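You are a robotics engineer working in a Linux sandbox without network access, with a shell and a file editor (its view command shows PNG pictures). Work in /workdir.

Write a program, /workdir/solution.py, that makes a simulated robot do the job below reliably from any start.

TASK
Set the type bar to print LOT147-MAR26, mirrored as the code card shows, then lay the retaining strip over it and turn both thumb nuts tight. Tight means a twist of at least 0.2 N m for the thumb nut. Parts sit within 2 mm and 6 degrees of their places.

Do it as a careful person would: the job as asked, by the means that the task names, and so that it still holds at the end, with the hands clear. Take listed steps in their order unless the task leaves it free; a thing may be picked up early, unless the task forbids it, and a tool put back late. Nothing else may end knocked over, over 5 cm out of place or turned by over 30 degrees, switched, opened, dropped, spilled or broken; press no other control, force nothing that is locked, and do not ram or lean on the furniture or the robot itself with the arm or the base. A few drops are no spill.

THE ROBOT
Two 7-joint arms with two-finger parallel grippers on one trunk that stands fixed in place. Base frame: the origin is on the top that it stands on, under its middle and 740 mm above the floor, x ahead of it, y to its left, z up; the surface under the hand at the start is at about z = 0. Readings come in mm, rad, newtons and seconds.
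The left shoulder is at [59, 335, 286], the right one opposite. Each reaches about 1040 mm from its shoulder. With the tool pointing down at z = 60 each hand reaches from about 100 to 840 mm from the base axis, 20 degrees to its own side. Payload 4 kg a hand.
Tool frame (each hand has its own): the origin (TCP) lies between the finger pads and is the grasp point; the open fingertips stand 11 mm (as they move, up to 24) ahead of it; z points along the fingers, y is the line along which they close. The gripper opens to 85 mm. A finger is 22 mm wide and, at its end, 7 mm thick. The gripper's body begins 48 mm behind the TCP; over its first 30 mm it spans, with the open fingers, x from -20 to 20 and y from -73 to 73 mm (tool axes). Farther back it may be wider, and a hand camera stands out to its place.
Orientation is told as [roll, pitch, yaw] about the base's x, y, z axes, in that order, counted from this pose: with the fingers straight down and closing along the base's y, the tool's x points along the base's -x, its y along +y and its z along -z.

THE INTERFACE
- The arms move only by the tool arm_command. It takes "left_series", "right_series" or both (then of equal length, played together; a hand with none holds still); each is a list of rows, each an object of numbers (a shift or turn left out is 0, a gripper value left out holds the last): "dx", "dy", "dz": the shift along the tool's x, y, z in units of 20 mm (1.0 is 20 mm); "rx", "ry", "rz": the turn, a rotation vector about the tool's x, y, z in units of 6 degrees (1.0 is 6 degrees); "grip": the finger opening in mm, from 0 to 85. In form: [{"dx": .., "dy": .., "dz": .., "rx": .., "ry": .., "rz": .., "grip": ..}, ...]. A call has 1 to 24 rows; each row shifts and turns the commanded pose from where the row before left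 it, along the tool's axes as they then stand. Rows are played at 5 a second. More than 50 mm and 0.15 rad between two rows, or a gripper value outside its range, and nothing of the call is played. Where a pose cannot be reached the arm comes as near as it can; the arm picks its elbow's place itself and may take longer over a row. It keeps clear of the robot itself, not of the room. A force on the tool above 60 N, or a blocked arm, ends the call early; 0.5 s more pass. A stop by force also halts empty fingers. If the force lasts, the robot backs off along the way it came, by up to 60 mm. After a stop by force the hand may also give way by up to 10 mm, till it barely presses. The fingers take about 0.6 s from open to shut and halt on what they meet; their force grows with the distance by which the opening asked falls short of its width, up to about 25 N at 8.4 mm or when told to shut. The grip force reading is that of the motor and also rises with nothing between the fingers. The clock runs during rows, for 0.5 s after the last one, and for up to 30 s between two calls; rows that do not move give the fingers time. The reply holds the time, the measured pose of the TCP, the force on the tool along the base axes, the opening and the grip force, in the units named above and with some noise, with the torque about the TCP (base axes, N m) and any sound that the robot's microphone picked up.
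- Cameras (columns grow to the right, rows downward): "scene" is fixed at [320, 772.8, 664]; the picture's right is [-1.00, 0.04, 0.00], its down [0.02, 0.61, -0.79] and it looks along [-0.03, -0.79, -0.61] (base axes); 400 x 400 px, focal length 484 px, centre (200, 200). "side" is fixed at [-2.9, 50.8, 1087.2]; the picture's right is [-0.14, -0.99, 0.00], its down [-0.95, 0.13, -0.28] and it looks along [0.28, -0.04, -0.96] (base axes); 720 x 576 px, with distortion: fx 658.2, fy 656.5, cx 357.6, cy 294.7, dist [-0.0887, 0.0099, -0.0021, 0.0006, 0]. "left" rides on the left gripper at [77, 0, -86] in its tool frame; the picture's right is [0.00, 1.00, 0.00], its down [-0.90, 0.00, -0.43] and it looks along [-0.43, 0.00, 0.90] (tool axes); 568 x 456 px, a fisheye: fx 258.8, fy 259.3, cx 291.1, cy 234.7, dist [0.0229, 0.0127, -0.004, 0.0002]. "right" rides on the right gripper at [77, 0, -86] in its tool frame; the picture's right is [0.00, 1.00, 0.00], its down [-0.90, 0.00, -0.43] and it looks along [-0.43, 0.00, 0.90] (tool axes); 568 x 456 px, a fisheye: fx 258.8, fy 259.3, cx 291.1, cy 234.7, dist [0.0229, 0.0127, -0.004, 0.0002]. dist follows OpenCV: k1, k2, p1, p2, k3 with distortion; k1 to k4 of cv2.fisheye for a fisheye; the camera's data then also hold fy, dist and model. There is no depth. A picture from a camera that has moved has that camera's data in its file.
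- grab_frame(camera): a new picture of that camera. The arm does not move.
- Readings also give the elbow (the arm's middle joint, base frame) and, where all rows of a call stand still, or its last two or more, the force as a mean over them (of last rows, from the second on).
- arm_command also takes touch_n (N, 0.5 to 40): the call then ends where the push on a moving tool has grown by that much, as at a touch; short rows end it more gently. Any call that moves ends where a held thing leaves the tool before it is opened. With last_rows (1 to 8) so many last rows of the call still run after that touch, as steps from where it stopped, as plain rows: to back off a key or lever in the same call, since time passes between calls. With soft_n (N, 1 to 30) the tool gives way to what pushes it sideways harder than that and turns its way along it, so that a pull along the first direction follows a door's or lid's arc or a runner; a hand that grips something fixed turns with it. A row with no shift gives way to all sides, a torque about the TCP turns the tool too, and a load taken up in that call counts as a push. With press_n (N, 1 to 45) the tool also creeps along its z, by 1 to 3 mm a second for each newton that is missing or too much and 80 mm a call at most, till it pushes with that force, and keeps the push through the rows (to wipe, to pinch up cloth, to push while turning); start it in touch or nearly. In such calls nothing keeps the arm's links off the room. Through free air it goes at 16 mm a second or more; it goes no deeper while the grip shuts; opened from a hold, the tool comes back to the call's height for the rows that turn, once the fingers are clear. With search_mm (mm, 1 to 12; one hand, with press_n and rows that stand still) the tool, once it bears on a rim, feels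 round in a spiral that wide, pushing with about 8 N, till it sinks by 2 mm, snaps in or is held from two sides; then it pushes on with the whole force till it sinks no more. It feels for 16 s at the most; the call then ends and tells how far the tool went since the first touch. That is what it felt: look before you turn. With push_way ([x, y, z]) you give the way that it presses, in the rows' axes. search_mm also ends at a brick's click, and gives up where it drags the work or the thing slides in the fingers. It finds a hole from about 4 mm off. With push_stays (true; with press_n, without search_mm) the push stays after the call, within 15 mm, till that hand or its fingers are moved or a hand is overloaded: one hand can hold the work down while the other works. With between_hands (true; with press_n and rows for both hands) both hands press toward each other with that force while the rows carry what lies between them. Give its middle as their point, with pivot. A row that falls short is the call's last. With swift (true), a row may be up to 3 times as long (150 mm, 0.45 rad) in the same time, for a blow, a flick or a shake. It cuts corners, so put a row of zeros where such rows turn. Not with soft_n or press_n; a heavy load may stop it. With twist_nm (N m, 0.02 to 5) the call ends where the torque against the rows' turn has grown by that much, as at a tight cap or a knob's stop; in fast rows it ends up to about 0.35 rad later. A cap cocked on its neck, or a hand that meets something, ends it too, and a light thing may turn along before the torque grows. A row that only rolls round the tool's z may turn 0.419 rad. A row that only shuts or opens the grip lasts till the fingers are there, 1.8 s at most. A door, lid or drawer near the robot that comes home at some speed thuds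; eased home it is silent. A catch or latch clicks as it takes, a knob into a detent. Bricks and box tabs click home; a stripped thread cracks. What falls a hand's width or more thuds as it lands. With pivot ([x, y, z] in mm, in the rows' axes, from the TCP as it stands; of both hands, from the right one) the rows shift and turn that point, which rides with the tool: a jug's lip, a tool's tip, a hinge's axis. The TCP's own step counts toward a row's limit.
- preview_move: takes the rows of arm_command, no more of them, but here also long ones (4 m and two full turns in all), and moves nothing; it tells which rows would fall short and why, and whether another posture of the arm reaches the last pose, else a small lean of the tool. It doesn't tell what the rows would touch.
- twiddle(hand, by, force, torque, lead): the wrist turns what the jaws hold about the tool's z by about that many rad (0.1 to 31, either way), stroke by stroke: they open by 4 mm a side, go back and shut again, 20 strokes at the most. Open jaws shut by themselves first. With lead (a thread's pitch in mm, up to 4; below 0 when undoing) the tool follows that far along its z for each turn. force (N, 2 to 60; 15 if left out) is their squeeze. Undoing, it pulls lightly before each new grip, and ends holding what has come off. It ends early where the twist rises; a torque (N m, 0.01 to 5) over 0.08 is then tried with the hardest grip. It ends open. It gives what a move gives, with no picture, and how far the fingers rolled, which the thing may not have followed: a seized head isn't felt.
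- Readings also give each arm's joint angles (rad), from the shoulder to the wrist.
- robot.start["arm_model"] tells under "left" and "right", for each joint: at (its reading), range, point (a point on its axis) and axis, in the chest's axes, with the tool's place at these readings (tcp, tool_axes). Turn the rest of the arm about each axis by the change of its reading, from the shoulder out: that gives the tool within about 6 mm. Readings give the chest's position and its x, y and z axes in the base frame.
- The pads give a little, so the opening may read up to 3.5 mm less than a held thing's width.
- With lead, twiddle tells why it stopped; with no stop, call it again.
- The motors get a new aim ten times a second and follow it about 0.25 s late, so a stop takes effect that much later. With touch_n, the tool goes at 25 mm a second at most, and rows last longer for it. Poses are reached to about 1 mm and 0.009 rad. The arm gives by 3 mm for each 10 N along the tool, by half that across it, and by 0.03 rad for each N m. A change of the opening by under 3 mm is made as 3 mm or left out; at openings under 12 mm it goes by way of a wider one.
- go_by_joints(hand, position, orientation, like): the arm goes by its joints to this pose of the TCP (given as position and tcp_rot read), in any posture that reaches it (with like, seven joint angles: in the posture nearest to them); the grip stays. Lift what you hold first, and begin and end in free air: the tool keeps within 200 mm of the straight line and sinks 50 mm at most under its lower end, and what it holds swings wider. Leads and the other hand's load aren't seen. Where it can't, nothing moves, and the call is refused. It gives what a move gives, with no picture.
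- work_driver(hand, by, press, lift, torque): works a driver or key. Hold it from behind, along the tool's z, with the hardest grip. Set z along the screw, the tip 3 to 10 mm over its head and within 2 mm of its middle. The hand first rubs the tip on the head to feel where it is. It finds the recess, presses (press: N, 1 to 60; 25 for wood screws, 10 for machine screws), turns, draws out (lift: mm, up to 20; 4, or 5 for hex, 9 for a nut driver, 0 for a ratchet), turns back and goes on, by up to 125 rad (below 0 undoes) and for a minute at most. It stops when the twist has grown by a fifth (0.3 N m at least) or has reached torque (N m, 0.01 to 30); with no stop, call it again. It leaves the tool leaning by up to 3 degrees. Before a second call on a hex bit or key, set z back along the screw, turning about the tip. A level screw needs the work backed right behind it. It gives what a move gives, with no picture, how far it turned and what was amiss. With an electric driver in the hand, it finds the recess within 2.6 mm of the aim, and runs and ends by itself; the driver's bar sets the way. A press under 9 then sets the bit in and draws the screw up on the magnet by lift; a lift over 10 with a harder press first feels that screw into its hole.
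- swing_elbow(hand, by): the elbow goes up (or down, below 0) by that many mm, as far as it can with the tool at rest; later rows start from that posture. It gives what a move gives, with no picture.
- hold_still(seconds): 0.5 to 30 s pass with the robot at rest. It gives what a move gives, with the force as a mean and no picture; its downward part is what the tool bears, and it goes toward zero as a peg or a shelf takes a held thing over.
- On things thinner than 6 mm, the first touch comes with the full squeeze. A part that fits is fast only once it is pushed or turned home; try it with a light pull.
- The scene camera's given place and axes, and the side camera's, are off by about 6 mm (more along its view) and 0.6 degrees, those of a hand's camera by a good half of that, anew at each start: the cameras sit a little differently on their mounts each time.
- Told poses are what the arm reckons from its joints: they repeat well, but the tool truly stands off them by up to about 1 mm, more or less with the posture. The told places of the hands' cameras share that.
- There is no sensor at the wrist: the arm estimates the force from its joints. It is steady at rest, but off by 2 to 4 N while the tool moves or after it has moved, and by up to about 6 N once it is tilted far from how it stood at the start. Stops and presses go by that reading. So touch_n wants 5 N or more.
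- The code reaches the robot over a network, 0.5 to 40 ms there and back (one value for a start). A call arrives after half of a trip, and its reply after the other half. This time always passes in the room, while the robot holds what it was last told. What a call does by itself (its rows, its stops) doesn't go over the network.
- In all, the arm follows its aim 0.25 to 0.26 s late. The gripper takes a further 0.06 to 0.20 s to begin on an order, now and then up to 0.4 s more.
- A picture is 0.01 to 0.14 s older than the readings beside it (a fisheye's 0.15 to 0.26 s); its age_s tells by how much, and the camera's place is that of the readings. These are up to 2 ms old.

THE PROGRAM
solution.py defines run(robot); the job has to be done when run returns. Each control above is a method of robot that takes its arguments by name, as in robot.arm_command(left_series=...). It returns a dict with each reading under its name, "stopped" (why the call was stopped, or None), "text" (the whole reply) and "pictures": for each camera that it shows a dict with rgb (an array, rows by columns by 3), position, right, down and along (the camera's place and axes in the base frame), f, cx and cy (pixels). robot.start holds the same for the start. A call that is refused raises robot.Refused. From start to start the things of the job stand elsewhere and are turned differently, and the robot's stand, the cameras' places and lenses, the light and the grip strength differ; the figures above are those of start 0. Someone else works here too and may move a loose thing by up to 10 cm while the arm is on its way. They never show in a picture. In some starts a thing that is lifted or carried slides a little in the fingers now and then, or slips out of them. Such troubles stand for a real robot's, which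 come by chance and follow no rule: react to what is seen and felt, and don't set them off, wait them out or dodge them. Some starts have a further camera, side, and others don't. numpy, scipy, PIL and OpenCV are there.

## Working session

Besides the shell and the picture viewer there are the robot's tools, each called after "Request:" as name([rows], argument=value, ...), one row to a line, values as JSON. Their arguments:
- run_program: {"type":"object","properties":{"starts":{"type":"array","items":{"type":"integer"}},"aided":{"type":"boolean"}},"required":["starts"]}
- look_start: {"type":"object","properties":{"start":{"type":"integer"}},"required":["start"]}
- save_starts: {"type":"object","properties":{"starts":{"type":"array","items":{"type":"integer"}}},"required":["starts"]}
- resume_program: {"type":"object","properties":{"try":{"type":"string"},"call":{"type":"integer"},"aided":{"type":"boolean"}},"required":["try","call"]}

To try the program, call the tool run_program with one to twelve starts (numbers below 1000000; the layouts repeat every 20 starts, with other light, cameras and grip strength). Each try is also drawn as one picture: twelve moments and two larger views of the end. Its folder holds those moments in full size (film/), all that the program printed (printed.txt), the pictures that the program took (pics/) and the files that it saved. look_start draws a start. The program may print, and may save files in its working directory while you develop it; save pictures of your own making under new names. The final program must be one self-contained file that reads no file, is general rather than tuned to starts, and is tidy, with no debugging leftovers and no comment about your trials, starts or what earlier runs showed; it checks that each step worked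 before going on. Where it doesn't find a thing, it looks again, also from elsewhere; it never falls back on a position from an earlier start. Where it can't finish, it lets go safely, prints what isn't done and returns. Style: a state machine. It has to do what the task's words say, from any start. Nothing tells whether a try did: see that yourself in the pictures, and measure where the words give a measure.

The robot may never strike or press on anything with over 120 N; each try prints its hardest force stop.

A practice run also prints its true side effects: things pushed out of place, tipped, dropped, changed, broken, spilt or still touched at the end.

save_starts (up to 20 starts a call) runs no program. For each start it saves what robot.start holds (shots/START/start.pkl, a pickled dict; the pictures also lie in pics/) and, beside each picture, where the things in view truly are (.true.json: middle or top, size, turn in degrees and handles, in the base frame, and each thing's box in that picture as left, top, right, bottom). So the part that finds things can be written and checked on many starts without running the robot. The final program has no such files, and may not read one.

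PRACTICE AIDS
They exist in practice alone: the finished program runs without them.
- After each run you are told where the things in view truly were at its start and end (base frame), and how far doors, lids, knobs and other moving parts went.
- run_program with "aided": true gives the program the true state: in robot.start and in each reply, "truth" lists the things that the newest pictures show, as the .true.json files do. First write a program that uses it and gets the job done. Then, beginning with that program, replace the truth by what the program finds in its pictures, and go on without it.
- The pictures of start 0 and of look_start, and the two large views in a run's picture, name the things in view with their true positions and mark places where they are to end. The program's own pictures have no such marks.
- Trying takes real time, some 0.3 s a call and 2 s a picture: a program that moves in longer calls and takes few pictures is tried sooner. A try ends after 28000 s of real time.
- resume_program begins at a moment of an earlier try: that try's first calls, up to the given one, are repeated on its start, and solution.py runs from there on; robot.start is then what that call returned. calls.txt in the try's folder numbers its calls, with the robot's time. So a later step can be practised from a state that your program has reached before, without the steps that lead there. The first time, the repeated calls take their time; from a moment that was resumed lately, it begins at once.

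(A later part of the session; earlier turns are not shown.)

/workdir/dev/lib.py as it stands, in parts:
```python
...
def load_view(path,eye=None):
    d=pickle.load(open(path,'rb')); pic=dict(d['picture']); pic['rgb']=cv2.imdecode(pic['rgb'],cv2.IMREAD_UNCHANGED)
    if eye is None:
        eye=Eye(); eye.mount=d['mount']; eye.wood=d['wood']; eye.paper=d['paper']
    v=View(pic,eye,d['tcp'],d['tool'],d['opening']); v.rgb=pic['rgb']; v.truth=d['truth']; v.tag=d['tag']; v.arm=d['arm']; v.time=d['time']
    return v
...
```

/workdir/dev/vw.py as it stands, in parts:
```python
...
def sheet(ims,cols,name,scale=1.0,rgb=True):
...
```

```bash
cd /workdir; cat src/g_job.py
```

```text
# ---------------------------------------------------------------- the job

MOST_TROUBLES = 24
TIGHT_TORQUE, TIGHT_PROOFS = 0.2, 6


class Job:
    """The state machine. Each state is a method that gives the next state, or None at the end."""

    def __init__(self, robot):
        self.robot = robot
        self.failures = (Trouble, robot.Refused, ValueError, cv2.error)
        self.arms = [Arm(name, robot) for name in ("left", "right")]
        self.scene = Scene(self.arms)
        self.planner = Planner(self.scene)
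        self.arm, self.part, self.plan, self.held = self.arms[0], None, None, None
        self.troubles, self.doubts = 0, []

    def run(self):
        state = self.begin
        while state is not None:
            try:
                state = self.give_up() if self.troubles > MOST_TROUBLES else state()
            except self.failures as trouble:
                self.count_trouble(trouble)
                state = self.recover

    def count_trouble(self, what):
        print(what)
        self.troubles += 1
        if self.part is not None:
            self.part.troubles += 1

    # -------- moves

    def travel(self, goal, opening=None):
        arm, load = self.arm, None
        if self.held is not None:
            load = (self.part.corners(self.held.place) - self.held.pose.p) @ self.held.pose.axes
        arm.move(self.planner.route(arm, goal, self.held.width if self.held else opening or arm.opening, load), opening)

    def park(self):
        if np.linalg.norm(self.arm.pose.p - self.arm.parking.p) > 20:
            self.travel(self.arm.parking)
        if self.arm.is_contorted:
            self.arm.straighten()

    def use(self, arm):
        if arm is not self.arm:
            self.park()
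            self.arm = arm

    def view_from(self, pose, opening=None):
        self.travel(pose, opening)
        return self.arm.view()

    def view_of(self, point, height):
        """A view from above a point, by the arm on that side if it can."""
        for arm in sorted(self.arms, key=lambda arm: -arm.side * point[1] - 100 * (arm is self.arm)):
            for pose in self.planner.overlooks(arm, point, height, (90 * arm.side, 180, -90 * arm.side, 0)):
                self.use(arm)
                return self.view_from(pose, 60.0)
        return None

    def take(self, grasp):
        """Comes down round the part and closes on it."""
        self.use(grasp.arm)
        part, arm = self.part, self.arm
        clear = max(12.0, part.high - part.tip_height + 6)
        self.travel(grasp.pose.raised(clear), grasp.width + part.finger_room)
        self.scene.failed_grasps.append(grasp.pose)
        if arm.lower(clear):
            if arm.pose.p[2] - grasp.pose.p[2] > 4:
                raise Trouble(f"the fingers touched something beside the {part.name}")
            arm.go(arm.pose.raised(1.0))
        if not -3.5 < arm.grip(0.0) - grasp.width < 2.0:
            raise Trouble(f"the fingers did not close on the {part.name}")
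        self.scene.failed_grasps.pop()
        self.held = grasp

    def lift(self):
        rise = max(LOOSE_TOP + TRAVEL_GAP + 2 - self.held.place.p[2], 28.0)
        self.arm.move(line(self.arm.pose, self.arm.pose.raised(rise), 12.0))

    def let_go(self):
        self.arm.grip(self.held.width + self.part.release_room)
        self.held = None
        self.arm.move(line(self.arm.pose, self.arm.pose.raised(30.0), 15.0))

    def look_in_hand(self, allowed, adopt):
        """Checks that the part sits in the fingers as reckoned, within that much, and may adopt what is seen.
        Every third try goes by the reckoning alone, in case that the light deceives."""
        view, expected = self.arm.view(), self.held.place_at(*self.arm.measured())
        seen = self.part.find_in_hand(view, expected) if self.part.troubles % 3 < 2 else None
        if seen is not None and apart(seen.p, expected.p) > allowed:
            raise Trouble(f"the {self.part.name} has shifted in the fingers")
        if seen is not None and adopt:
            self.held = replace(self.held, pose=self.arm.pose_reached(), place=seen)
        return view

    def sits_at(self, target):
        """Whether the part shows at that place, at a first or a second look."""
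        pose, opening = self.plan.grasp.pose_for(target), self.plan.grasp.width + self.part.release_room
        looks = [pose.raised(45.0), replace(pose, p=pose.p + pose.axes @ [0.0, 30.0, -75.0])]
        for look in looks:
            with suppress(Trouble):
                if self.part.sits_at(self.view_from(look, opening), target):
                    return True
        return False

    def stroke(self, start, turn_a_row):
        """Turns the nut clockwise, by little enough for the fingers to pass the end slug, and goes back open."""
        nut, end = self.part, replace(start, yaw=start.yaw - self.part.swing)
        self.arm.move([start, 0.0, *line(start, end, turn=turn_a_row), end, NUT_WIDE + nut.release_room,
                       *line(end, start, turn=23.5)], free=False)

    def nut_resists(self, start):
        """Whether a stroke meets the twist of a tight nut."""
        nut, arm = self.part, self.arm
        if abs(arm.grip(0.0) - NUT_WIDE) > 3.5:
            raise Trouble(f"the fingers did not close on the {nut.name}")
        resisted = arm.roll(-nut.swing, TIGHT_TORQUE)
        arm.move([NUT_WIDE + nut.release_room, *line(arm.pose, start), start, start])
        return resisted

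    # -------- states: finding things

    def begin(self):
        for arm in self.arms:
            learn_colours(arm.view(self.robot.start["pictures"][arm.name]))
        self.use(self.arms[1])
        self.park()
        return self.survey

    def survey(self):
        """Looks over the whole table, each hand over its half."""
        views, self.plan = [], None
        for arm in sorted(self.arms, key=lambda arm: arm is not self.arm):
            self.use(arm)
            shift = 40.0 * (self.troubles % 3 - 1) if self.troubles else 0.0
            for y in (150.0 + shift, 380.0 + shift):
                pose = arm.wound(Pose(np.array([340.0, y * arm.side, 290.0]), 90 * arm.side))
                views.append(self.view_from(arm.eased(pose), 85.0))
        self.scene.survey(views)
        return self.calibrate

    def calibrate(self):
        """Lets each hand look at the empty bar from several sides, to learn its camera's mount and the bar's place."""
        bar = self.scene.bar
        for arm in sorted((arm for arm in self.arms if arm.bar is None), key=lambda arm: arm is not self.arm):
            self.use(arm)
            sides = [(110, 90 * arm.side), (-20, 90 * arm.side), (-20, 180), (-90, -90 * arm.side)]
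            poses = [arm.eased(arm.wound(Pose(bar.p + [0.0, y * arm.side, 115.0], yaw))) for y, yaw in sides]
            views = [self.view_from(pose, 60.0) for pose in poses]
            mount, place, share = calibrate(views[2:] + views[:2], bar)
            if share < 0.7:
                raise Trouble(f"the {arm.name} camera's views of the bar do not agree")
            arm.eye.mount, arm.bar = mount, place
            self.scene.bar = place
        return self.choose_part

    def choose_part(self):
        self.part, self.plan = next((part for part in self.scene.steps if not part.done), None), None
        if self.part is None:
            return self.finish
        if self.arm.is_contorted:
            self.park()
        if self.part.place is not None:
            return self.find_part
        if isinstance(self.part, Slug) and self.scene.specks + self.scene.lumps:
            return self.search if self.scene.specks else self.examine
        raise Trouble(f"the {self.part.name} is not in sight")

    def search(self):
        """Reads the next group of specks. One that shows no sign is kept as a lump."""
        specks = self.scene.specks
        groups = [[other for other in specks if apart(other, speck) < 110] for speck in specks]
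        centre = np.mean(max(groups, key=len), axis=0) * [1, 1, 0] + (TRAY_FLOOR + GLYPH_Z) * UP
        view = self.view_of(centre, 125.0)
        self.scene.lumps.append(specks.pop(np.argmin([apart(speck, centre) for speck in specks])))
        if view is not None:
            self.scene.read_slugs(view, centre)
            self.scene.find_lumps(view, centre)
        return self.choose_part

    def examine(self):
        """Looks from three sides at a lump, which may be a fallen slug."""
        lump = self.scene.lumps.pop()
        views = [self.view_of(lump + aside, 110.0) for aside in ([25.0, -55.0, 0.0], [-60.0, 0.0, 0.0], [25.0, 55.0, 0.0])]
        views = [view for view in views if view is not None]
        for view in views:
            self.scene.read_slugs(view, lump * [1, 1, 0] + (TRAY_FLOOR + GLYPH_Z) * UP)
        fallen = Fallen.slug_in(views, lump, self.scene) if views and self.part.place is None else None
        if fallen is None or (fallen.is_upright and fallen.place.p[2] <= TRAY_FLOOR):
            return self.choose_part
        self.count_trouble("a slug has fallen")
        self.scene.lumps = [other for other in self.scene.lumps if apart(other, fallen.place.p) > 25]
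        self.part = fallen
        return self.pick_up

    def find_part(self):
        """Looks at the part from above and then from where the hand comes down, which gives its height too."""
        part, expected = self.part, self.part.place
        grasp = self.planner.plan(part, self.arm).grasp
        self.use(grasp.arm)
        first = self.view_from(self.planner.first_look(part, grasp), grasp.width + part.finger_room)
        if not part.sight(first, self.scene):
            raise Trouble(f"the {part.name} is no longer where it was")
        if apart(part.place.p, expected.p) > 30:
            self.count_trouble(f"the {part.name} has moved")
            return self.find_part
        grasp = self.planner.plan(part, self.arm).grasp
        second = self.view_from(self.planner.second_look(part, self.arm, grasp, first))
        place = part.measure(first, second)
        if place is None:
            self.count_trouble(f"the {part.name} has moved")
            return self.find_part
        part.place = place
        if isinstance(part, Nut) and part.is_upside_down([first, second]):
            self.count_trouble(f"the {part.name} lies upside down")
            self.part, part.place = Fallen(NUT_UPSIDE_DOWN, place), None
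        return self.pick_up

    # -------- states: moving things

    def pick_up(self):
        plan = self.planner.plan(self.part, self.arm)
        self.take(plan.grasp)
        self.plan = plan
        if plan.final:
            self.look_in_hand(6.0, adopt=not isinstance(self.part, Nut))
        self.lift()
        return self.carry if plan.final else self.set_down

    def carry(self):
        """Brings the part over its place and looks how it sits in the fingers."""
        part, arm, target = self.part, self.arm, self.plan.target
        self.travel(self.held.pose_for(target).raised(HOVER - target.p[2]))
        view = self.look_in_hand(part.play, adopt=isinstance(part, Strip))
        if isinstance(part, Slug):
            shift = fit_bar(view, arm.bar, CODE.index(part.sign) + 2).p - arm.bar.p
            self.plan = replace(self.plan, target=Place(target.p + shift, target.yaw))
        return self.put_in

    def put_in(self):
        """Lowers the part into its place, feeling for the way in where it meets a rim."""
        part, arm = self.part, self.arm
        seated = self.held.pose_for(self.plan.target)
        above = part.rim - part.seat + 4
        arm.go(seated.raised(above), step=10.0)
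        touched = arm.lower(0.0, above + 3)
        if touched and arm.pose.p[2] - seated.p[2] > part.seat_doubt:
            arm.feel_in(8, 3)
        if abs(arm.pose.p[2] - seated.p[2]) > part.seat_doubt + 2:
            raise Trouble(f"the {part.name} did not go in")
        if isinstance(part, Nut):
            return self.run_down
        self.let_go()
        return self.check_seat

    def check_seat(self):
        """Looks whether the part sits in its place. A nut that does is taken again to be run down."""
        part, target = self.part, self.plan.target
        if not self.sits_at(target):
            self.count_trouble(f"the {part.name} is not in its place")
            return self.survey
        if isinstance(part, Nut):
            seated = self.plan.grasp.pose_for(target)
            self.travel(seated.raised(16.0))
            if self.arm.lower(16.0):
                raise Trouble(f"the fingers touched something beside the {part.name}")
            return self.run_down
        part.place, part.done = target, True
        return self.choose_part

    def run_down(self):
        """Turns the nut down its free thread, with the hand following it."""
        nut, self.held = self.part, None
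        free_thread, sink = nut.seat - BAR_TOP - STRIP_THICK, THREAD_PITCH * nut.swing / 360
        start = Pose(np.r_[self.arm.pose.p[:2], self.plan.grasp.pose_for(self.plan.target).p[2]], self.arm.pose.yaw)
        for count in range(1, math.ceil(free_thread / sink) + 3):
            self.stroke(start.raised(-min(count * sink, free_thread)), 23.5)
        return self.tighten

    def tighten(self):
        """Goes on with slow strokes till the nut has resisted with the full twist again and again."""
        nut, start, proofs = self.part, self.arm.pose, 0
        for _ in range(30):
            proofs += self.nut_resists(start)
            self.stroke(start, 4.5)
            self.stroke(start, 4.5)
            if proofs == TIGHT_PROOFS:
                break
        else:
            self.doubts.append(f"the {nut.name} is not proved tight")
        self.arm.move(line(start, start.raised(35.0), 15.0))
        nut.place, nut.done = self.plan.target, True
        return self.choose_part

    def set_down(self):
        """Stands the part on a free spot, from which it is taken anew."""
        part, target = self.part, self.plan.target
        self.travel(self.held.pose_for(target).raised(16.0))
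        self.arm.lower(10.0, 12.0)
        self.let_go()
        part.place, self.plan = target, None
        if isinstance(part, Fallen):
            return self.survey if part.is_upright else self.turn_over
        return self.find_part

    def turn_over(self):
        """Takes a fallen part with the hand tilted, to set it down in its next posture."""
        arm = self.planner.turning_arm(self.part, self.arm)
        if arm is None:
            raise Trouble(f"no hand can stand the {self.part.name} up")
        grasp, following, turned = self.part.turning(arm)
        self.take(grasp)
        self.lift()
        self.part, self.held, self.plan = following, turned, Plan(0.0, turned, turned.place, False)
        return self.set_down

    # -------- states: troubles and the end

    def holds_part(self):
        return self.held is not None and abs(self.arm.grip(0.0) - self.held.width) < 4

    def free_hand(self):
        arm, self.held = self.arm, None
        arm.grip(min(85.0, max(arm.opening, arm.value("gripper_width") + 8)))
        arm.go(arm.pose.at_least(100.0), step=15.0)

    def recover(self):
        """Sets down what the hand still holds; else frees the hand and looks where things are now."""
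        arm = self.arm
        if self.holds_part():
            arm.go(arm.pose.raised(max(0.0, HOVER - self.held.place_at(*arm.measured()).p[2])), step=15.0)
            self.plan = self.planner.to_spot(self.part, [self.held], arm) or Plan(0.0, self.held, self.part.place, False)
            return self.set_down
        self.free_hand()
        return self.check_seat if self.plan is not None and self.plan.final else self.survey

    def give_up(self):
        """Lets go only of what has a support: a free spot, or else whatever lies below."""
        with suppress(*self.failures):
            if self.recover() == self.set_down:
                self.set_down()
        with suppress(*self.failures):
            if self.holds_part():
                self.arm.lower(self.arm.pose.p[2])
            self.free_hand()
        return self.finish()

    def finish(self):
        with suppress(*self.failures):
            self.park()
        missing = [f"the {part.name} is not in place" for part in self.scene.steps if not part.done] + self.doubts
        print("Not done: " + ", ".join(missing) if missing else "Done: the type is set and clamped.")
        return None


def run(robot):
    Job(robot).run()
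```

```bash
cd /workdir; sed -n 168,190p src/b_vision.py; cat dev/lib.py dev/hook.py dev/ed.py; ls runs | tail -15; cat runs/022_start106/log.txt | tail -70
```

```text
def best_place(view, image, edges, guess, reach, heights, turns=(0.0,)):
    """The place of a thing, within reach of a guess and off by one of the heights and turns, that lays its
    level edges best on falling edges of the image."""
    half = np.ceil(np.abs(edges[..., :2]).max(axis=(0, 1))).astype(int)
    inward = np.cross(UP, edges[:, 1] - edges[:, 0])[:, :2]
    model = np.zeros((*(2 * half + 1), 2), np.float32)
    cells = np.round(along(edges, 4)[..., :2] + half).astype(int)
    np.add.at(model, (cells[..., 0], cells[..., 1]), np.sign(inward)[:, None])
    field, trials = grid(*(half + reach), 1.0) + edges[0, 0, 2] * UP, []
    seen = view.sees(guess.point(field))[..., None]
    for height, turn in itertools.product(heights, turns):
        place = Place(guess.p + height * UP, guess.yaw + turn)
        slopes = np.dstack(np.gradient(cv2.GaussianBlur(view.at(image, place.point(field)), (0, 0), 0.7))) * seen
        score = cv2.matchTemplate(np.sign(slopes) * np.sqrt(np.abs(slopes)), model, cv2.TM_CCORR)
        i, j = np.unravel_index(np.argmax(score), score.shape)
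        trials.append((score[i, j], place.shifted(i - reach, j - reach)))
    return max(trials, key=lambda trial: trial[0])[1]


BAR_EDGES = np.concatenate([outline(BAR_SIZE, (14, 2))] + [outline(POCKET_SIZE, centre=pocket_x(i))[:, ::-1]
                                                           for i in range(len(CODE))]) + BAR_TOP * UP
import sys,pickle,glob,json,numpy as np,cv2,types,os
sys.path.insert(0,'/workdir/dev')
from vw import sheet,load
def build():
    src=''.join(open(f).read() for f in sorted(glob.glob('/workdir/src/[a-y]_*.py')))
    open('/workdir/dev/sol.py','w').write(src)
build()
import sol
from sol import *
def tool_of(rpy): return Rotation.from_euler('xyz',rpy).as_matrix()@TOOL_DOWN
def start_views(i):
    s=pickle.load(open(f'/workdir/shots/{i}/start.pkl','rb'))
    V=[View(s['pictures'][h],Eye(),np.array(s[h+'_position']),tool_of(s[h+'_tcp_rot']),85) for h in('left','right')]
    T={}
    for f in glob.glob(f'/workdir/shots/{i}/pics/*.true.json'):
        for t in json.load(open(f))['things']: T[t['name']+str(t['centre'])*('nut' in t['name'])]=t
    return s,V,T
NAMES=dict(zip('letter l,letter o,letter t,figure one,figure four,figure seven,dash,letter m,letter a,letter r,figure two,figure six,figure three,figure five,letter f'.split(','),'LOT147-MAR2635F'))
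def load_view(path,eye=None):
    d=pickle.load(open(path,'rb')); pic=dict(d['picture']); pic['rgb']=cv2.imdecode(pic['rgb'],cv2.IMREAD_UNCHANGED)
    if eye is None:
        eye=Eye(); eye.mount=d['mount']; eye.wood=d['wood']; eye.paper=d['paper']
    v=View(pic,eye,d['tcp'],d['tool'],d['opening']); v.rgb=pic['rgb']; v.truth=d['truth']; v.tag=d['tag']; v.arm=d['arm']; v.time=d['time']
    return v
def run_views(run,shared=True):
    eyes={'left':Eye(),'right':Eye()}; out=[]
    for f in sorted(glob.glob(f'/workdir/runs/{run}/view_*.pkl')):
        arm=pickle.load(open(f,'rb'))['arm']
        out.append(load_view(f,eyes[arm] if shared else None))
    return out
def truth_of(views):
    T={}
    for v in views:
        for t in v.truth or []: T[t['name']+str([round(c/20) for c in t['centre']])*('nut' in t['name'])]=t
    return T


# ---- development hook
import pickle as _pickle, time as _time
_count = [0]
_tag = [""]
_truth = [None]
_elbows = []


def _view(self, picture=None):
    truth = self.robot.start.get("truth")
    if picture is None:
        reply = self.robot.grab_frame(camera=self.name)
        picture, truth = reply["pictures"][self.name], reply.get("truth")
    _truth[0] = truth
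    tcp, tool = self.measured()
    pic = dict(picture)
    pic["rgb"] = cv2.imencode(".png", np.asarray(picture["rgb"]))[1]
    _pickle.dump(dict(picture=pic, arm=self.name, tcp=tcp, tool=tool, opening=self.value("gripper_width"), truth=truth,
                      tag=_tag[0], mount=self.eye.mount.copy(), wood=self.eye.wood, paper=self.eye.paper,
                      time=self.reading["time"]), open(f"view_{_count[0]:03d}.pkl", "wb"))
    _count[0] += 1
    return View(picture, self.eye, tcp, tool, self.value("gripper_width"))


Arm.view = _view
_log = open("log.txt", "w")


def log(*a):
    print(*a, file=_log, flush=True)


def _f(x, n=1):
    if isinstance(x, Place):
        return f"{np.round(x.p, n).tolist()}@{x.yaw:.{n}f}"
    if isinstance(x, Pose):
        return f"{np.round(x.p, n).tolist()}@{x.yaw:.{n}f}" + (f"t{x.tilt:.0f}" if abs(x.tilt) > 1 else "")
    return str(x)


_NAMES = dict(zip('LOT147-MAR2635F', 'letter l,letter o,letter t,figure one,figure four,figure seven,dash,letter m,letter a,letter r,figure two,figure six,figure three,figure five,letter f'.split(',')))


def _true(part):
    if isinstance(part, Fallen):
        return [(t["name"], t["centre"], t["yaw"], t.get("tilt")) for t in _truth[0] or [] if apart(t["centre"], part.place.p) < 30]
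    key = _NAMES[part.sign] + " slug" if isinstance(part, Slug) else "retaining strip" if isinstance(part, Strip) else "nut"
    return [(t["centre"], t["yaw"], t.get("tilt")) for t in _truth[0] or [] if key in t["name"]]


class _Spy:
    def __init__(self, robot):
        self._r, self.start, self.Refused, self.n = robot, robot.start, robot.Refused, 0

    def __getattr__(self, name):
        def call(**kw):
            self.n += 1
            r = getattr(self._r, name)(**kw)
            if name == "grab_frame" and self.n < 6:
                log("grab keys", list(r))
            if name != "grab_frame":
                h = kw.get("hand") or ("left" if "left_series" in kw else "right")
                extra = {k: v for k, v in r.items() if not k.startswith(("left_", "right_", "chest", "text", "time", "stopped", "pictures", "truth")) and "joints allow" not in k and "head pan" not in k}
                q = r[h + "_joint angles"]
                _elbows.append((h[0], *r[h + "_elbow"], *r[h + "_position"]))
                if name == "swing_elbow":
                    log("      swing", kw, r[h + "_elbow"], r[h + "_position"], r["text"][:0 if len(_elbows) > 400 else 200].replace("\n", "|"))
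                if r["stopped"] or extra or name == "go_by_joints" or max(abs(q[0]), abs(q[2]), abs(q[6])) > 2.9 or r[h + "_elbow"][2] < 400:
                    log("      call", self.n, name, h[0], r[h + "_position"], "F", r[h + "_ft_force"], "w", r[h + "_gripper_width"], (r["stopped"] or "").replace("the force on the tool changed by as much as was asked; the commanded pose now lies on the row's line, as far along as the tool got", "TOUCH"), extra or "",
                        ("q", q, r[h + "_elbow"]) if max(abs(q[0]), abs(q[2]), abs(q[6])) > 2.9 or r[h + "_elbow"][2] < 500 else "")
            return r
        return call


def _wrap(name):
    inner = getattr(Job, name)

    def state(self):
        _tag[0] = name + ":" + (self.part.name if self.part else "")
        n0, v0, c0 = self.robot.n, _count[0], _time.process_time()
        before = self.held
        try:
            return inner(self)
        except Exception as e:
            log("   !!", repr(e) if isinstance(e, Trouble) else __import__("traceback").format_exc()[-700:])
            raise
        finally:
            more = ""
            if name == "calibrate":
                more = [(a.name, np.round(a.eye.mount * [1, 1, 1, 57.3, 57.3, 57.3], 2).tolist(), _f(a.bar, 2)) for a in self.arms]
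            if name == "survey":
                more = f"bar {_f(self.scene.bar)} strip {_f(self.scene.strip.place)} nuts {[_f(n.place) for n in self.scene.nuts]} specks {len(self.scene.specks)}"
            if name == "search":
                more = "".join(s for s, p in self.scene.slugs.items() if p.place is not None) + f" specks {len(self.scene.specks)} lumps {[np.round(l[:2]).tolist() for l in self.scene.lumps]}"
            if name in ("find_part", "check_seat"):
                more = f"{_f(self.part.place)} true {_true(self.part)}"
            if name in ("examine", "set_down", "turn_over") and isinstance(self.part, Fallen):
                more = f"{self.part.posture.leans} {_f(self.part.place)} {_f(self.arm.pose)} q {self.arm.value('joint angles')} true {_true(self.part)}"
            if name == "tighten":
                more = "".join(_proofs); _proofs.clear()
                self.arm.view(); more += f" true {_true(self.part)}"
            if name == "pick_up" and self.plan:
                more = f"{_f(self.plan.grasp.pose)} final {self.plan.final} w {self.arm.value('gripper_width')}"
            log(f"{n0} v{v0} t{self.arm.reading['time']:.0f} c{_time.process_time() - c0:.0f}", self.arm.name[0], _tag[0], more)
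    state.__name__ = name
    setattr(Job, name, state)


_proofs = []


def _spy(owner, name, tell):
    inner = getattr(owner, name) if not isinstance(owner, dict) else owner[name]

    def outer(*a, **k):
        r = inner(*a, **k)
        tell(r, *a)
        return r
    if isinstance(owner, dict):
        owner[name] = outer
    else:
        setattr(owner, name, outer)


for _c in (Slug, Strip, Nut):
    _spy(_c, "find_in_hand", lambda r, s, v, e: log(f"      in hand exp {_f(e)} moved {r and np.round((r.p - e.p) @ v.tool, 2).tolist()} {r and round(wrapped(r.yaw - e.yaw), 1)} true {_true(s)}"))
    _spy(_c, "sits_at", lambda r, s, v, e: log(f"      sits {r} target {_f(e)} seen {_f(s.find_near(v, e))}"))
_spy(Job, "nut_resists", lambda r, *a: _proofs.append("X" if r else "."))
_spy(globals(), "unevenness", lambda r, *a: log(f"      unevenness {r:.3f}"))
_spy(globals(), "fit_silhouette", lambda r, *a: log(f"      silhouette {r[0]:.2f} {r[1]} {_f(r[2])}"))
_spy(globals(), "fit_strip", lambda r, *a: log(f"      strip {_f(r[0])} {np.round(r[1], 1)} {r[2]:.2f}"))
for _name in "recover survey calibrate search examine find_part pick_up carry put_in check_seat set_down turn_over run_down tighten give_up finish".split():
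    _wrap(_name)


def run(robot):
    Job(_Spy(robot)).run()
    log("elbows right min y", min((e for e in _elbows if e[0] == "r"), key=lambda e: e[2]), "left max y", max((e for e in _elbows if e[0] == "l"), key=lambda e: e[2]))

def sub(p,*pairs):
    p='/workdir/src/'+p; s=open(p).read()
    for a,b in zip(pairs[::2],pairs[1::2]):
        assert s.count(a)==1,(s.count(a),a)
        s=s.replace(a,b)
    open(p,'w').write(s)
020_start63
021_start60
021_start63
021_start64
021_start66
022_start100
022_start101
022_start102
022_start103
022_start104
022_start105
022_start106
022_start107
022_start108
022_start109
284 v84 t463 c1 l find_part:right thumb nut [349.6, 94.3, 0.0]@-89.9 true []
      call 290 arm_command l [349.9, 94.3, 32.2] F [1.8, 1.5, 1.0] w 44.8 stopped in row 4 (left hand): TOUCH  
   !! Trouble('the fingers touched something beside the right thumb nut')
288 v86 t467 c0 l pick_up:right thumb nut 
290 v86 t470 c0 l recover:right thumb nut 
292 v86 t484 c7 r survey:right thumb nut bar [265.4, 0.0, 0.0]@-89.9 strip [265.3, 0.2, 34.0]@-90.0 nuts ['[349.0, 94.5, 0.0]@-89.9', '[311.5, 247.5, 0.0]@-89.9'] specks 3
301 v90 t484 c0 r calibrate:right thumb nut [('left', [-2.08, 2.87, 2.64, 0.23, -0.09, -0.32], '[265.34, 0.21, 0.0]@-89.97'), ('right', [2.01, 1.86, 1.43, 0.02, 0.04, -0.46], '[265.41, 0.04, 0.0]@-89.94')]
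      unevenness 0.006
      unevenness 0.015
301 v90 t496 c1 r find_part:right thumb nut [349.2, 94.1, 0.0]@-89.9 true []
      call 307 arm_command r [349.5, 94.3, 33.3] F [1.1, -1.0, 3.3] w 44.5 stopped in row 4 (right hand): TOUCH  
   !! Trouble('the fingers touched something beside the right thumb nut')
305 v92 t501 c0 r pick_up:right thumb nut 
307 v92 t504 c0 r recover:right thumb nut 
309 v92 t518 c7 l survey:right thumb nut bar [265.4, 0.0, 0.0]@-89.9 strip [265.3, 0.2, 34.0]@-90.0 nuts ['[349.0, 94.5, 0.0]@-89.9', '[311.5, 249.0, 0.0]@-89.9'] specks 3
318 v96 t518 c0 l calibrate:right thumb nut [('left', [-2.08, 2.87, 2.64, 0.23, -0.09, -0.32], '[265.34, 0.21, 0.0]@-89.97'), ('right', [2.01, 1.86, 1.43, 0.02, 0.04, -0.46], '[265.41, 0.04, 0.0]@-89.94')]
      unevenness 0.007
      unevenness 0.004
318 v96 t531 c1 l find_part:right thumb nut [349.2, 94.3, 0.0]@-89.9 true []
      call 324 arm_command l [349.0, 94.1, 32.2] F [1.9, 2.0, 1.3] w 44.0 stopped in row 4 (left hand): TOUCH  
   !! Trouble('the fingers touched something beside the right thumb nut')
322 v98 t535 c0 l pick_up:right thumb nut 
324 v98 t538 c0 l recover:right thumb nut 
326 v98 t553 c8 r survey:right thumb nut bar [265.4, 0.0, 0.0]@-89.9 strip [265.3, 0.2, 34.0]@-90.0 nuts ['[350.5, 94.5, 0.0]@-89.9', '[311.5, 249.0, 0.0]@-89.9'] specks 3
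335 v102 t553 c0 r calibrate:right thumb nut [('left', [-2.08, 2.87, 2.64, 0.23, -0.09, -0.32], '[265.34, 0.21, 0.0]@-89.97'), ('right', [2.01, 1.86, 1.43, 0.02, 0.04, -0.46], '[265.41, 0.04, 0.0]@-89.94')]
      unevenness 0.007
      unevenness 0.007
335 v102 t567 c1 r find_part:right thumb nut [349.6, 94.9, 0.0]@-89.9 true []
      call 341 arm_command r [349.8, 94.8, 33.2] F [1.4, -1.6, 2.1] w 44.5 stopped in row 4 (right hand): TOUCH  
   !! Trouble('the fingers touched something beside the right thumb nut')
339 v104 t571 c0 r pick_up:right thumb nut 
341 v104 t574 c0 r recover:right thumb nut 
343 v104 t589 c8 l survey:right thumb nut bar [265.4, 0.0, 0.0]@-89.9 strip [265.3, 0.2, 34.0]@-90.0 nuts ['[349.0, 94.5, 0.0]@-89.9', '[311.5, 249.0, 0.0]@-89.9'] specks 3
352 v108 t589 c0 l calibrate:right thumb nut [('left', [-2.08, 2.87, 2.64, 0.23, -0.09, -0.32], '[265.34, 0.21, 0.0]@-89.97'), ('right', [2.01, 1.86, 1.43, 0.02, 0.04, -0.46], '[265.41, 0.04, 0.0]@-89.94')]
      unevenness 0.009
      unevenness 0.005
352 v108 t602 c1 l find_part:right thumb nut [349.6, 94.5, 0.0]@-89.9 true []
      in hand exp [350.2, 94.8, -0.1]@-89.7 moved [-1.2, -0.01, 0.0] 0.0 true []
356 v110 t610 c1 l pick_up:right thumb nut [349.6, 94.5, 26.6]@180.1 final True w 25.6
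      in hand exp [265.0, -122.6, 66.4]@-145.1 moved [-1.39, 0.25, 0.0] 0.0 true []
361 v111 t613 c1 l carry:right thumb nut 
      call 365 arm_command l [265.2, -124.6, 74.7] F [-1.2, 1.2, 1.4] w 25.6 stopped in row 5 (left hand): TOUCH  
363 v112 t617 c0 l put_in:right thumb nut 
365 v112 t734 c0 l run_down:right thumb nut 
      call 400 arm_command l [264.5, -123.0, 67.7] F [-0.8, 1.7, 0.2] w 25.6 stopped in row 2 (left hand): the torque grew by the amount asked; the commanded pose is now the measured one  
      call 405 arm_command l [264.4, -123.2, 68.5] F [-1.9, -0.1, -0.6] w 25.6 stopped in row 2 (left hand): the torque grew by the amount asked; the commanded pose is now the measured one  
      call 410 arm_command l [264.9, -123.9, 69.0] F [1.6, 1.6, 0.4] w 25.6 stopped in row 2 (left hand): the torque grew by the amount asked; the commanded pose is now the measured one  ('q', [1.805, 1.065, 1.253, 1.672, -1.072, 1.244, 0.698], [-16.0, -32.8, 485.1])
      call 415 arm_command l [265.1, -124.2, 68.6] F [-2.4, 2.4, -1.6] w 25.6 stopped in row 2 (left hand): the torque grew by the amount asked; the commanded pose is now the measured one  ('q', [1.819, 1.101, 1.307, 1.672, -1.112, 1.292, 0.731], [-23.1, -39.0, 470.9])
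      call 420 arm_command l [264.7, -124.0, 69.1] F [-0.7, 1.6, -1.1] w 25.6 stopped in row 2 (left hand): the torque grew by the amount asked; the commanded pose is now the measured one  ('q', [1.824, 1.112, 1.323, 1.67, -1.119, 1.304, 0.719], [-25.0, -39.7, 466.9])
      call 425 arm_command l [264.8, -123.8, 68.8] F [1.1, 1.2, 0.1] w 25.6 stopped in row 2 (left hand): the torque grew by the amount asked; the commanded pose is now the measured one  ('q', [1.826, 1.121, 1.335, 1.672, -1.131, 1.318, 0.726], [-26.0, -42.1, 463.2])
398 v112 t831 c0 l tighten:right thumb nut XXXXXX true []
      unevenness 0.005
      unevenness 0.005
430 v113 t837 c1 l find_part:left thumb nut [311.3, 248.8, 0.0]@-89.9 true []
      in hand exp [311.4, 248.8, 0.4]@-90.0 moved [-0.27, 0.07, 0.0] 0.0 true []
434 v115 t844 c1 l pick_up:left thumb nut [311.3, 248.8, 26.6]@120.1 final True w 25.6
      in hand exp [265.4, 123.8, 66.3]@-84.8 moved [0.0, 0.0, 0.0] 0.0 true []
439 v116 t846 c1 l carry:left thumb nut 
      call 443 arm_command l [265.4, 124.0, 75.4] F [1.2, 0.4, 0.4] w 25.6 stopped in row 5 (left hand): TOUCH  
441 v117 t849 c0 l put_in:left thumb nut 
443 v117 t968 c0 l run_down:left thumb nut 
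      call 478 arm_command l [265.4, 123.7, 68.8] F [2.5, 1.4, -1.7] w 25.6 stopped in row 2 (left hand): the torque grew by the amount asked; the commanded pose is now the measured one  
      call 483 arm_command l [265.4, 123.6, 68.6] F [0.6, 1.0, -0.6] w 25.6 stopped in row 2 (left hand): the torque grew by the amount asked; the commanded pose is now the measured one  
      call 488 arm_command l [265.3, 123.8, 68.6] F [1.6, 0.1, -0.1] w 25.6 stopped in row 2 (left hand): the torque grew by the amount asked; the commanded pose is now the measured one  
      call 493 arm_command l [265.2, 123.9, 68.8] F [2.1, 1.5, -1.1] w 25.6 stopped in row 2 (left hand): the torque grew by the amount asked; the commanded pose is now the measured one  
      call 498 arm_command l [265.6, 123.3, 68.9] F [0.9, 1.4, 0.0] w 25.6 stopped in row 2 (left hand): the torque grew by the amount asked; the commanded pose is now the measured one  
      call 503 arm_command l [265.2, 123.4, 68.4] F [1.3, 1.5, -0.6] w 25.6 stopped in row 2 (left hand): the torque grew by the amount asked; the commanded pose is now the measured one  
476 v117 t1061 c0 l tighten:left thumb nut XXXXXX true []
508 v118 t1065 c0 l finish: 
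elbows right min y ('r', 120.0, -369.1, 701.0, 390.1, -519.9, 330.4) left max y ('l', 232.0, 421.0, 658.9, 424.8, 409.8, 100.7)
```

```bash
cd /workdir; grep -n -B2 -A3 -i "strip" runs/022_start106/log.txt | cut -c1-220 | sed -n 1,70p; cd dev; cat > t40.py <<'E'
from lib import *
ims=[load_view(f'/workdir/runs/022_start106/view_{i:03d}.pkl').rgb for i in (76,77,78,79,80,81,82,83,84,85,86,87)]
sheet(ims,4,'s106.png')
E
python t40.py; cat vw.py
```

```text
1-grab keys ['stopped', 'text', 'taken', 'pictures']
2:3 v2 t28 c8 l survey: bar [266.2, 0.0, 0.0]@-90.0 strip [442.5, -1.2, 12.0]@-90.0 nuts ['[344.5, 91.5, 0.0]@-90.0', '[307.0, 246.0, 0.0]@-90.0'] specks 15
3-12 v6 t71 c13 r calibrate: [('left', [-2.08, 2.87, 2.64, 0.23, -0.09, -0.32], '[265.34, 0.21, 0.0]@-89.97'), ('right', [2.01, 1.86, 1.43, 0.02, 0.04, -0.46], '[265.41, 0.04, 0.0]@-89.94')]
4-29 v14 t85 c1 l search:slug L TMA-1367 specks 7 lumps []
5-32 v15 t92 c1 r search:slug L LOTMARF-1234567 specks 0 lumps []
--
117-      sits True target [265.6, 93.7, 22.0]@-90.0 seen [265.7, 93.3, 22.0]@-88.8
118-250 v75 t419 c0 l check_seat:slug 6 [265.6, 93.7, 22.0]@-90.0 true []
119:      strip [445.7, -0.3, 9.2]@-90.0 [0.5 1.7] 0.92
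120:      strip [445.3, 0.5, 12.0]@-90.0 [ 0.2 -0.2] 0.67
121:252 v76 t424 c1 l find_part:retaining strip [445.3, 0.5, 12.0]@-90.0 true []
122:      strip [445.4, 2.2, 12.1]@-90.0 [ 0.2 -0. ] 0.91
123-      in hand exp [445.4, 0.1, 11.7]@-90.1 moved [-2.06, -0.04, -0.0] 0.2 true []
124:256 v78 t430 c0 l pick_up:retaining strip [445.3, 0.5, 36.6]@90.0 final True w 41.9
125:      strip [265.3, -2.3, 66.9]@-89.9 [0.3 0. ] 0.77
126-      in hand exp [265.2, -0.2, 66.3]@-90.0 moved [2.02, -0.09, -0.0] 0.0 true []
127:   !! Trouble('the retaining strip has shifted in the fingers')
128:261 v79 t433 c0 l carry:retaining strip 
129:263 v80 t435 c0 l recover:retaining strip 
130-      call 267 arm_command l [445.8, -1.9, 36.5] F [1.3, 1.0, 0.0] w 41.9 stopped in row 8 (left hand): TOUCH  
131:265 v80 t441 c0 l set_down:retaining strip 
132:      strip [445.8, -2.5, 8.6]@-90.0 [-0.4  2.2] 0.88
133:      strip [446.0, -0.7, 11.9]@-90.0 [ 0.3 -0.6] 0.81
134:269 v80 t445 c1 l find_part:retaining strip [446.0, -0.7, 12.0]@-90.0 true []
135:      strip [446.5, 0.4, 12.4]@-89.9 [0.1 0.1] 0.95
136-      in hand exp [446.5, -0.3, 12.2]@-89.7 moved [-0.74, -0.01, -0.0] -0.2 true []
137:273 v82 t452 c0 l pick_up:retaining strip [446.0, -0.7, 36.6]@90.0 final True w 41.9
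138-      call 279 arm_command l [265.6, -0.2, 90.1] F [2.7, 1.6, -1.2] w 0.0 stopped in row 9 (left hand): the held thing left the tool; the commanded pose is now the measured one  
139-   !! Trouble('the left hand was stopped: stopped in row 9 (left hand): the held thing left the tool; the commanded pose is now the measured one')
140:278 v83 t454 c0 l carry:retaining strip 
141:279 v83 t457 c0 l recover:retaining strip 
142:      strip [265.4, -0.1, 34.0]@-90.0 [-0. -0.] 0.60
143:      strip [265.4, -0.1, 34.0]@-90.0 [-0. -0.] 0.60
144-      sits True target [265.3, 0.2, 34.0]@-90.0 seen [265.4, -0.1, 34.0]@-90.0
145:282 v83 t458 c0 l check_seat:retaining strip [265.3, 0.2, 34.0]@-90.0 true []
146-      unevenness 0.006
147-      unevenness 0.006
148-284 v84 t463 c1 l find_part:right thumb nut [349.6, 94.3, 0.0]@-89.9 true []
--
151-288 v86 t467 c0 l pick_up:right thumb nut 
152-290 v86 t470 c0 l recover:right thumb nut 
153:292 v86 t484 c7 r survey:right thumb nut bar [265.4, 0.0, 0.0]@-89.9 strip [265.3, 0.2, 34.0]@-90.0 nuts ['[349.0, 94.5, 0.0]@-89.9', '[311.5, 247.5, 0.0]@-89.9'] specks 3
154-301 v90 t484 c0 r calibrate:right thumb nut [('left', [-2.08, 2.87, 2.64, 0.23, -0.09, -0.32], '[265.34, 0.21, 0.0]@-89.97'), ('right', [2.01, 1.86, 1.43, 0.02, 0.04, -0.46], '[265.41, 0.04, 0.0]@-89.94')]
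155-      unevenness 0.006
156-      unevenness 0.015
--
160-305 v92 t501 c0 r pick_up:right thumb nut 
161-307 v92 t504 c0 r recover:right thumb nut 
162:309 v92 t518 c7 l survey:right thumb nut bar [265.4, 0.0, 0.0]@-89.9 strip [265.3, 0.2, 34.0]@-90.0 nuts ['[349.0, 94.5, 0.0]@-89.9', '[311.5, 249.0, 0.0]@-89.9'] specks 3
163-318 v96 t518 c0 l calibrate:right thumb nut [('left', [-2.08, 2.87, 2.64, 0.23, -0.09, -0.32], '[265.34, 0.21, 0.0]@-89.97'), ('right', [2.01, 1.86, 1.43, 0.02, 0.04, -0.46], '[265.41, 0.04, 0.0]@-89.94')]
164-      unevenness 0.007
165-      unevenness 0.004
--
169-322 v98 t535 c0 l pick_up:right thumb nut 
170-324 v98 t538 c0 l recover:right thumb nut 
171:326 v98 t553 c8 r survey:right thumb nut bar [265.4, 0.0, 0.0]@-89.9 strip [265.3, 0.2, 34.0]@-90.0 nuts ['[350.5, 94.5, 0.0]@-89.9', '[311.5, 249.0, 0.0]@-89.9'] specks 3
172-335 v102 t553 c0 r calibrate:right thumb nut [('left', [-2.08, 2.87, 2.64, 0.23, -0.09, -0.32], '[265.34, 0.21, 0.0]@-89.97'), ('right', [2.01, 1.86, 1.43, 0.02, 0.04, -0.46], '[265.41, 0.04, 0.0]@-89.94')]
173-      unevenness 0.007
174-      unevenness 0.007
--
178-339 v104 t571 c0 r pick_up:right thumb nut 
179-341 v104 t574 c0 r recover:right thumb nut 
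180:343 v104 t589 c8 l survey:right thumb nut bar [265.4, 0.0, 0.0]@-89.9 strip [265.3, 0.2, 34.0]@-90.0 nuts ['[349.0, 94.5, 0.0]@-89.9', '[311.5, 249.0, 0.0]@-89.9'] specks 3
181-352 v108 t589 c0 l calibrate:right thumb nut [('left', [-2.08, 2.87, 2.64, 0.23, -0.09, -0.32], '[265.34, 0.21, 0.0]@-89.97'), ('right', [2.01, 1.86, 1.43, 0.02, 0.04, -0.46], '[265.41, 0.04, 0.0]@-89.94')]
182-      unevenness 0.009
183-      unevenness 0.005
import pickle,cv2,numpy as np,sys
def load(run,i): return pickle.load(open(f'/workdir/runs/{run}/snap_{i:03d}.pkl','rb'))
def sheet(ims,cols,name,scale=1.0,rgb=True):
    ims=[cv2.resize(i,None,fx=scale,fy=scale,interpolation=cv2.INTER_CUBIC) if scale!=1 else i for i in ims]
    ims=[np.dstack([i]*3) if i.ndim==2 else i for i in ims]
    h=max(i.shape[0] for i in ims); w=max(i.shape[1] for i in ims)
    rows=(len(ims)+cols-1)//cols
    out=np.zeros((rows*(h+2),cols*(w+2),3),np.uint8)
    for k,i in enumerate(ims):
        r,c=divmod(k,cols); out[r*(h+2):r*(h+2)+i.shape[0],c*(w+2):c*(w+2)+i.shape[1]]=np.clip(i,0,255)
    cv2.imwrite('/workdir/v/'+name,out[...,::-1] if rgb else out)
```

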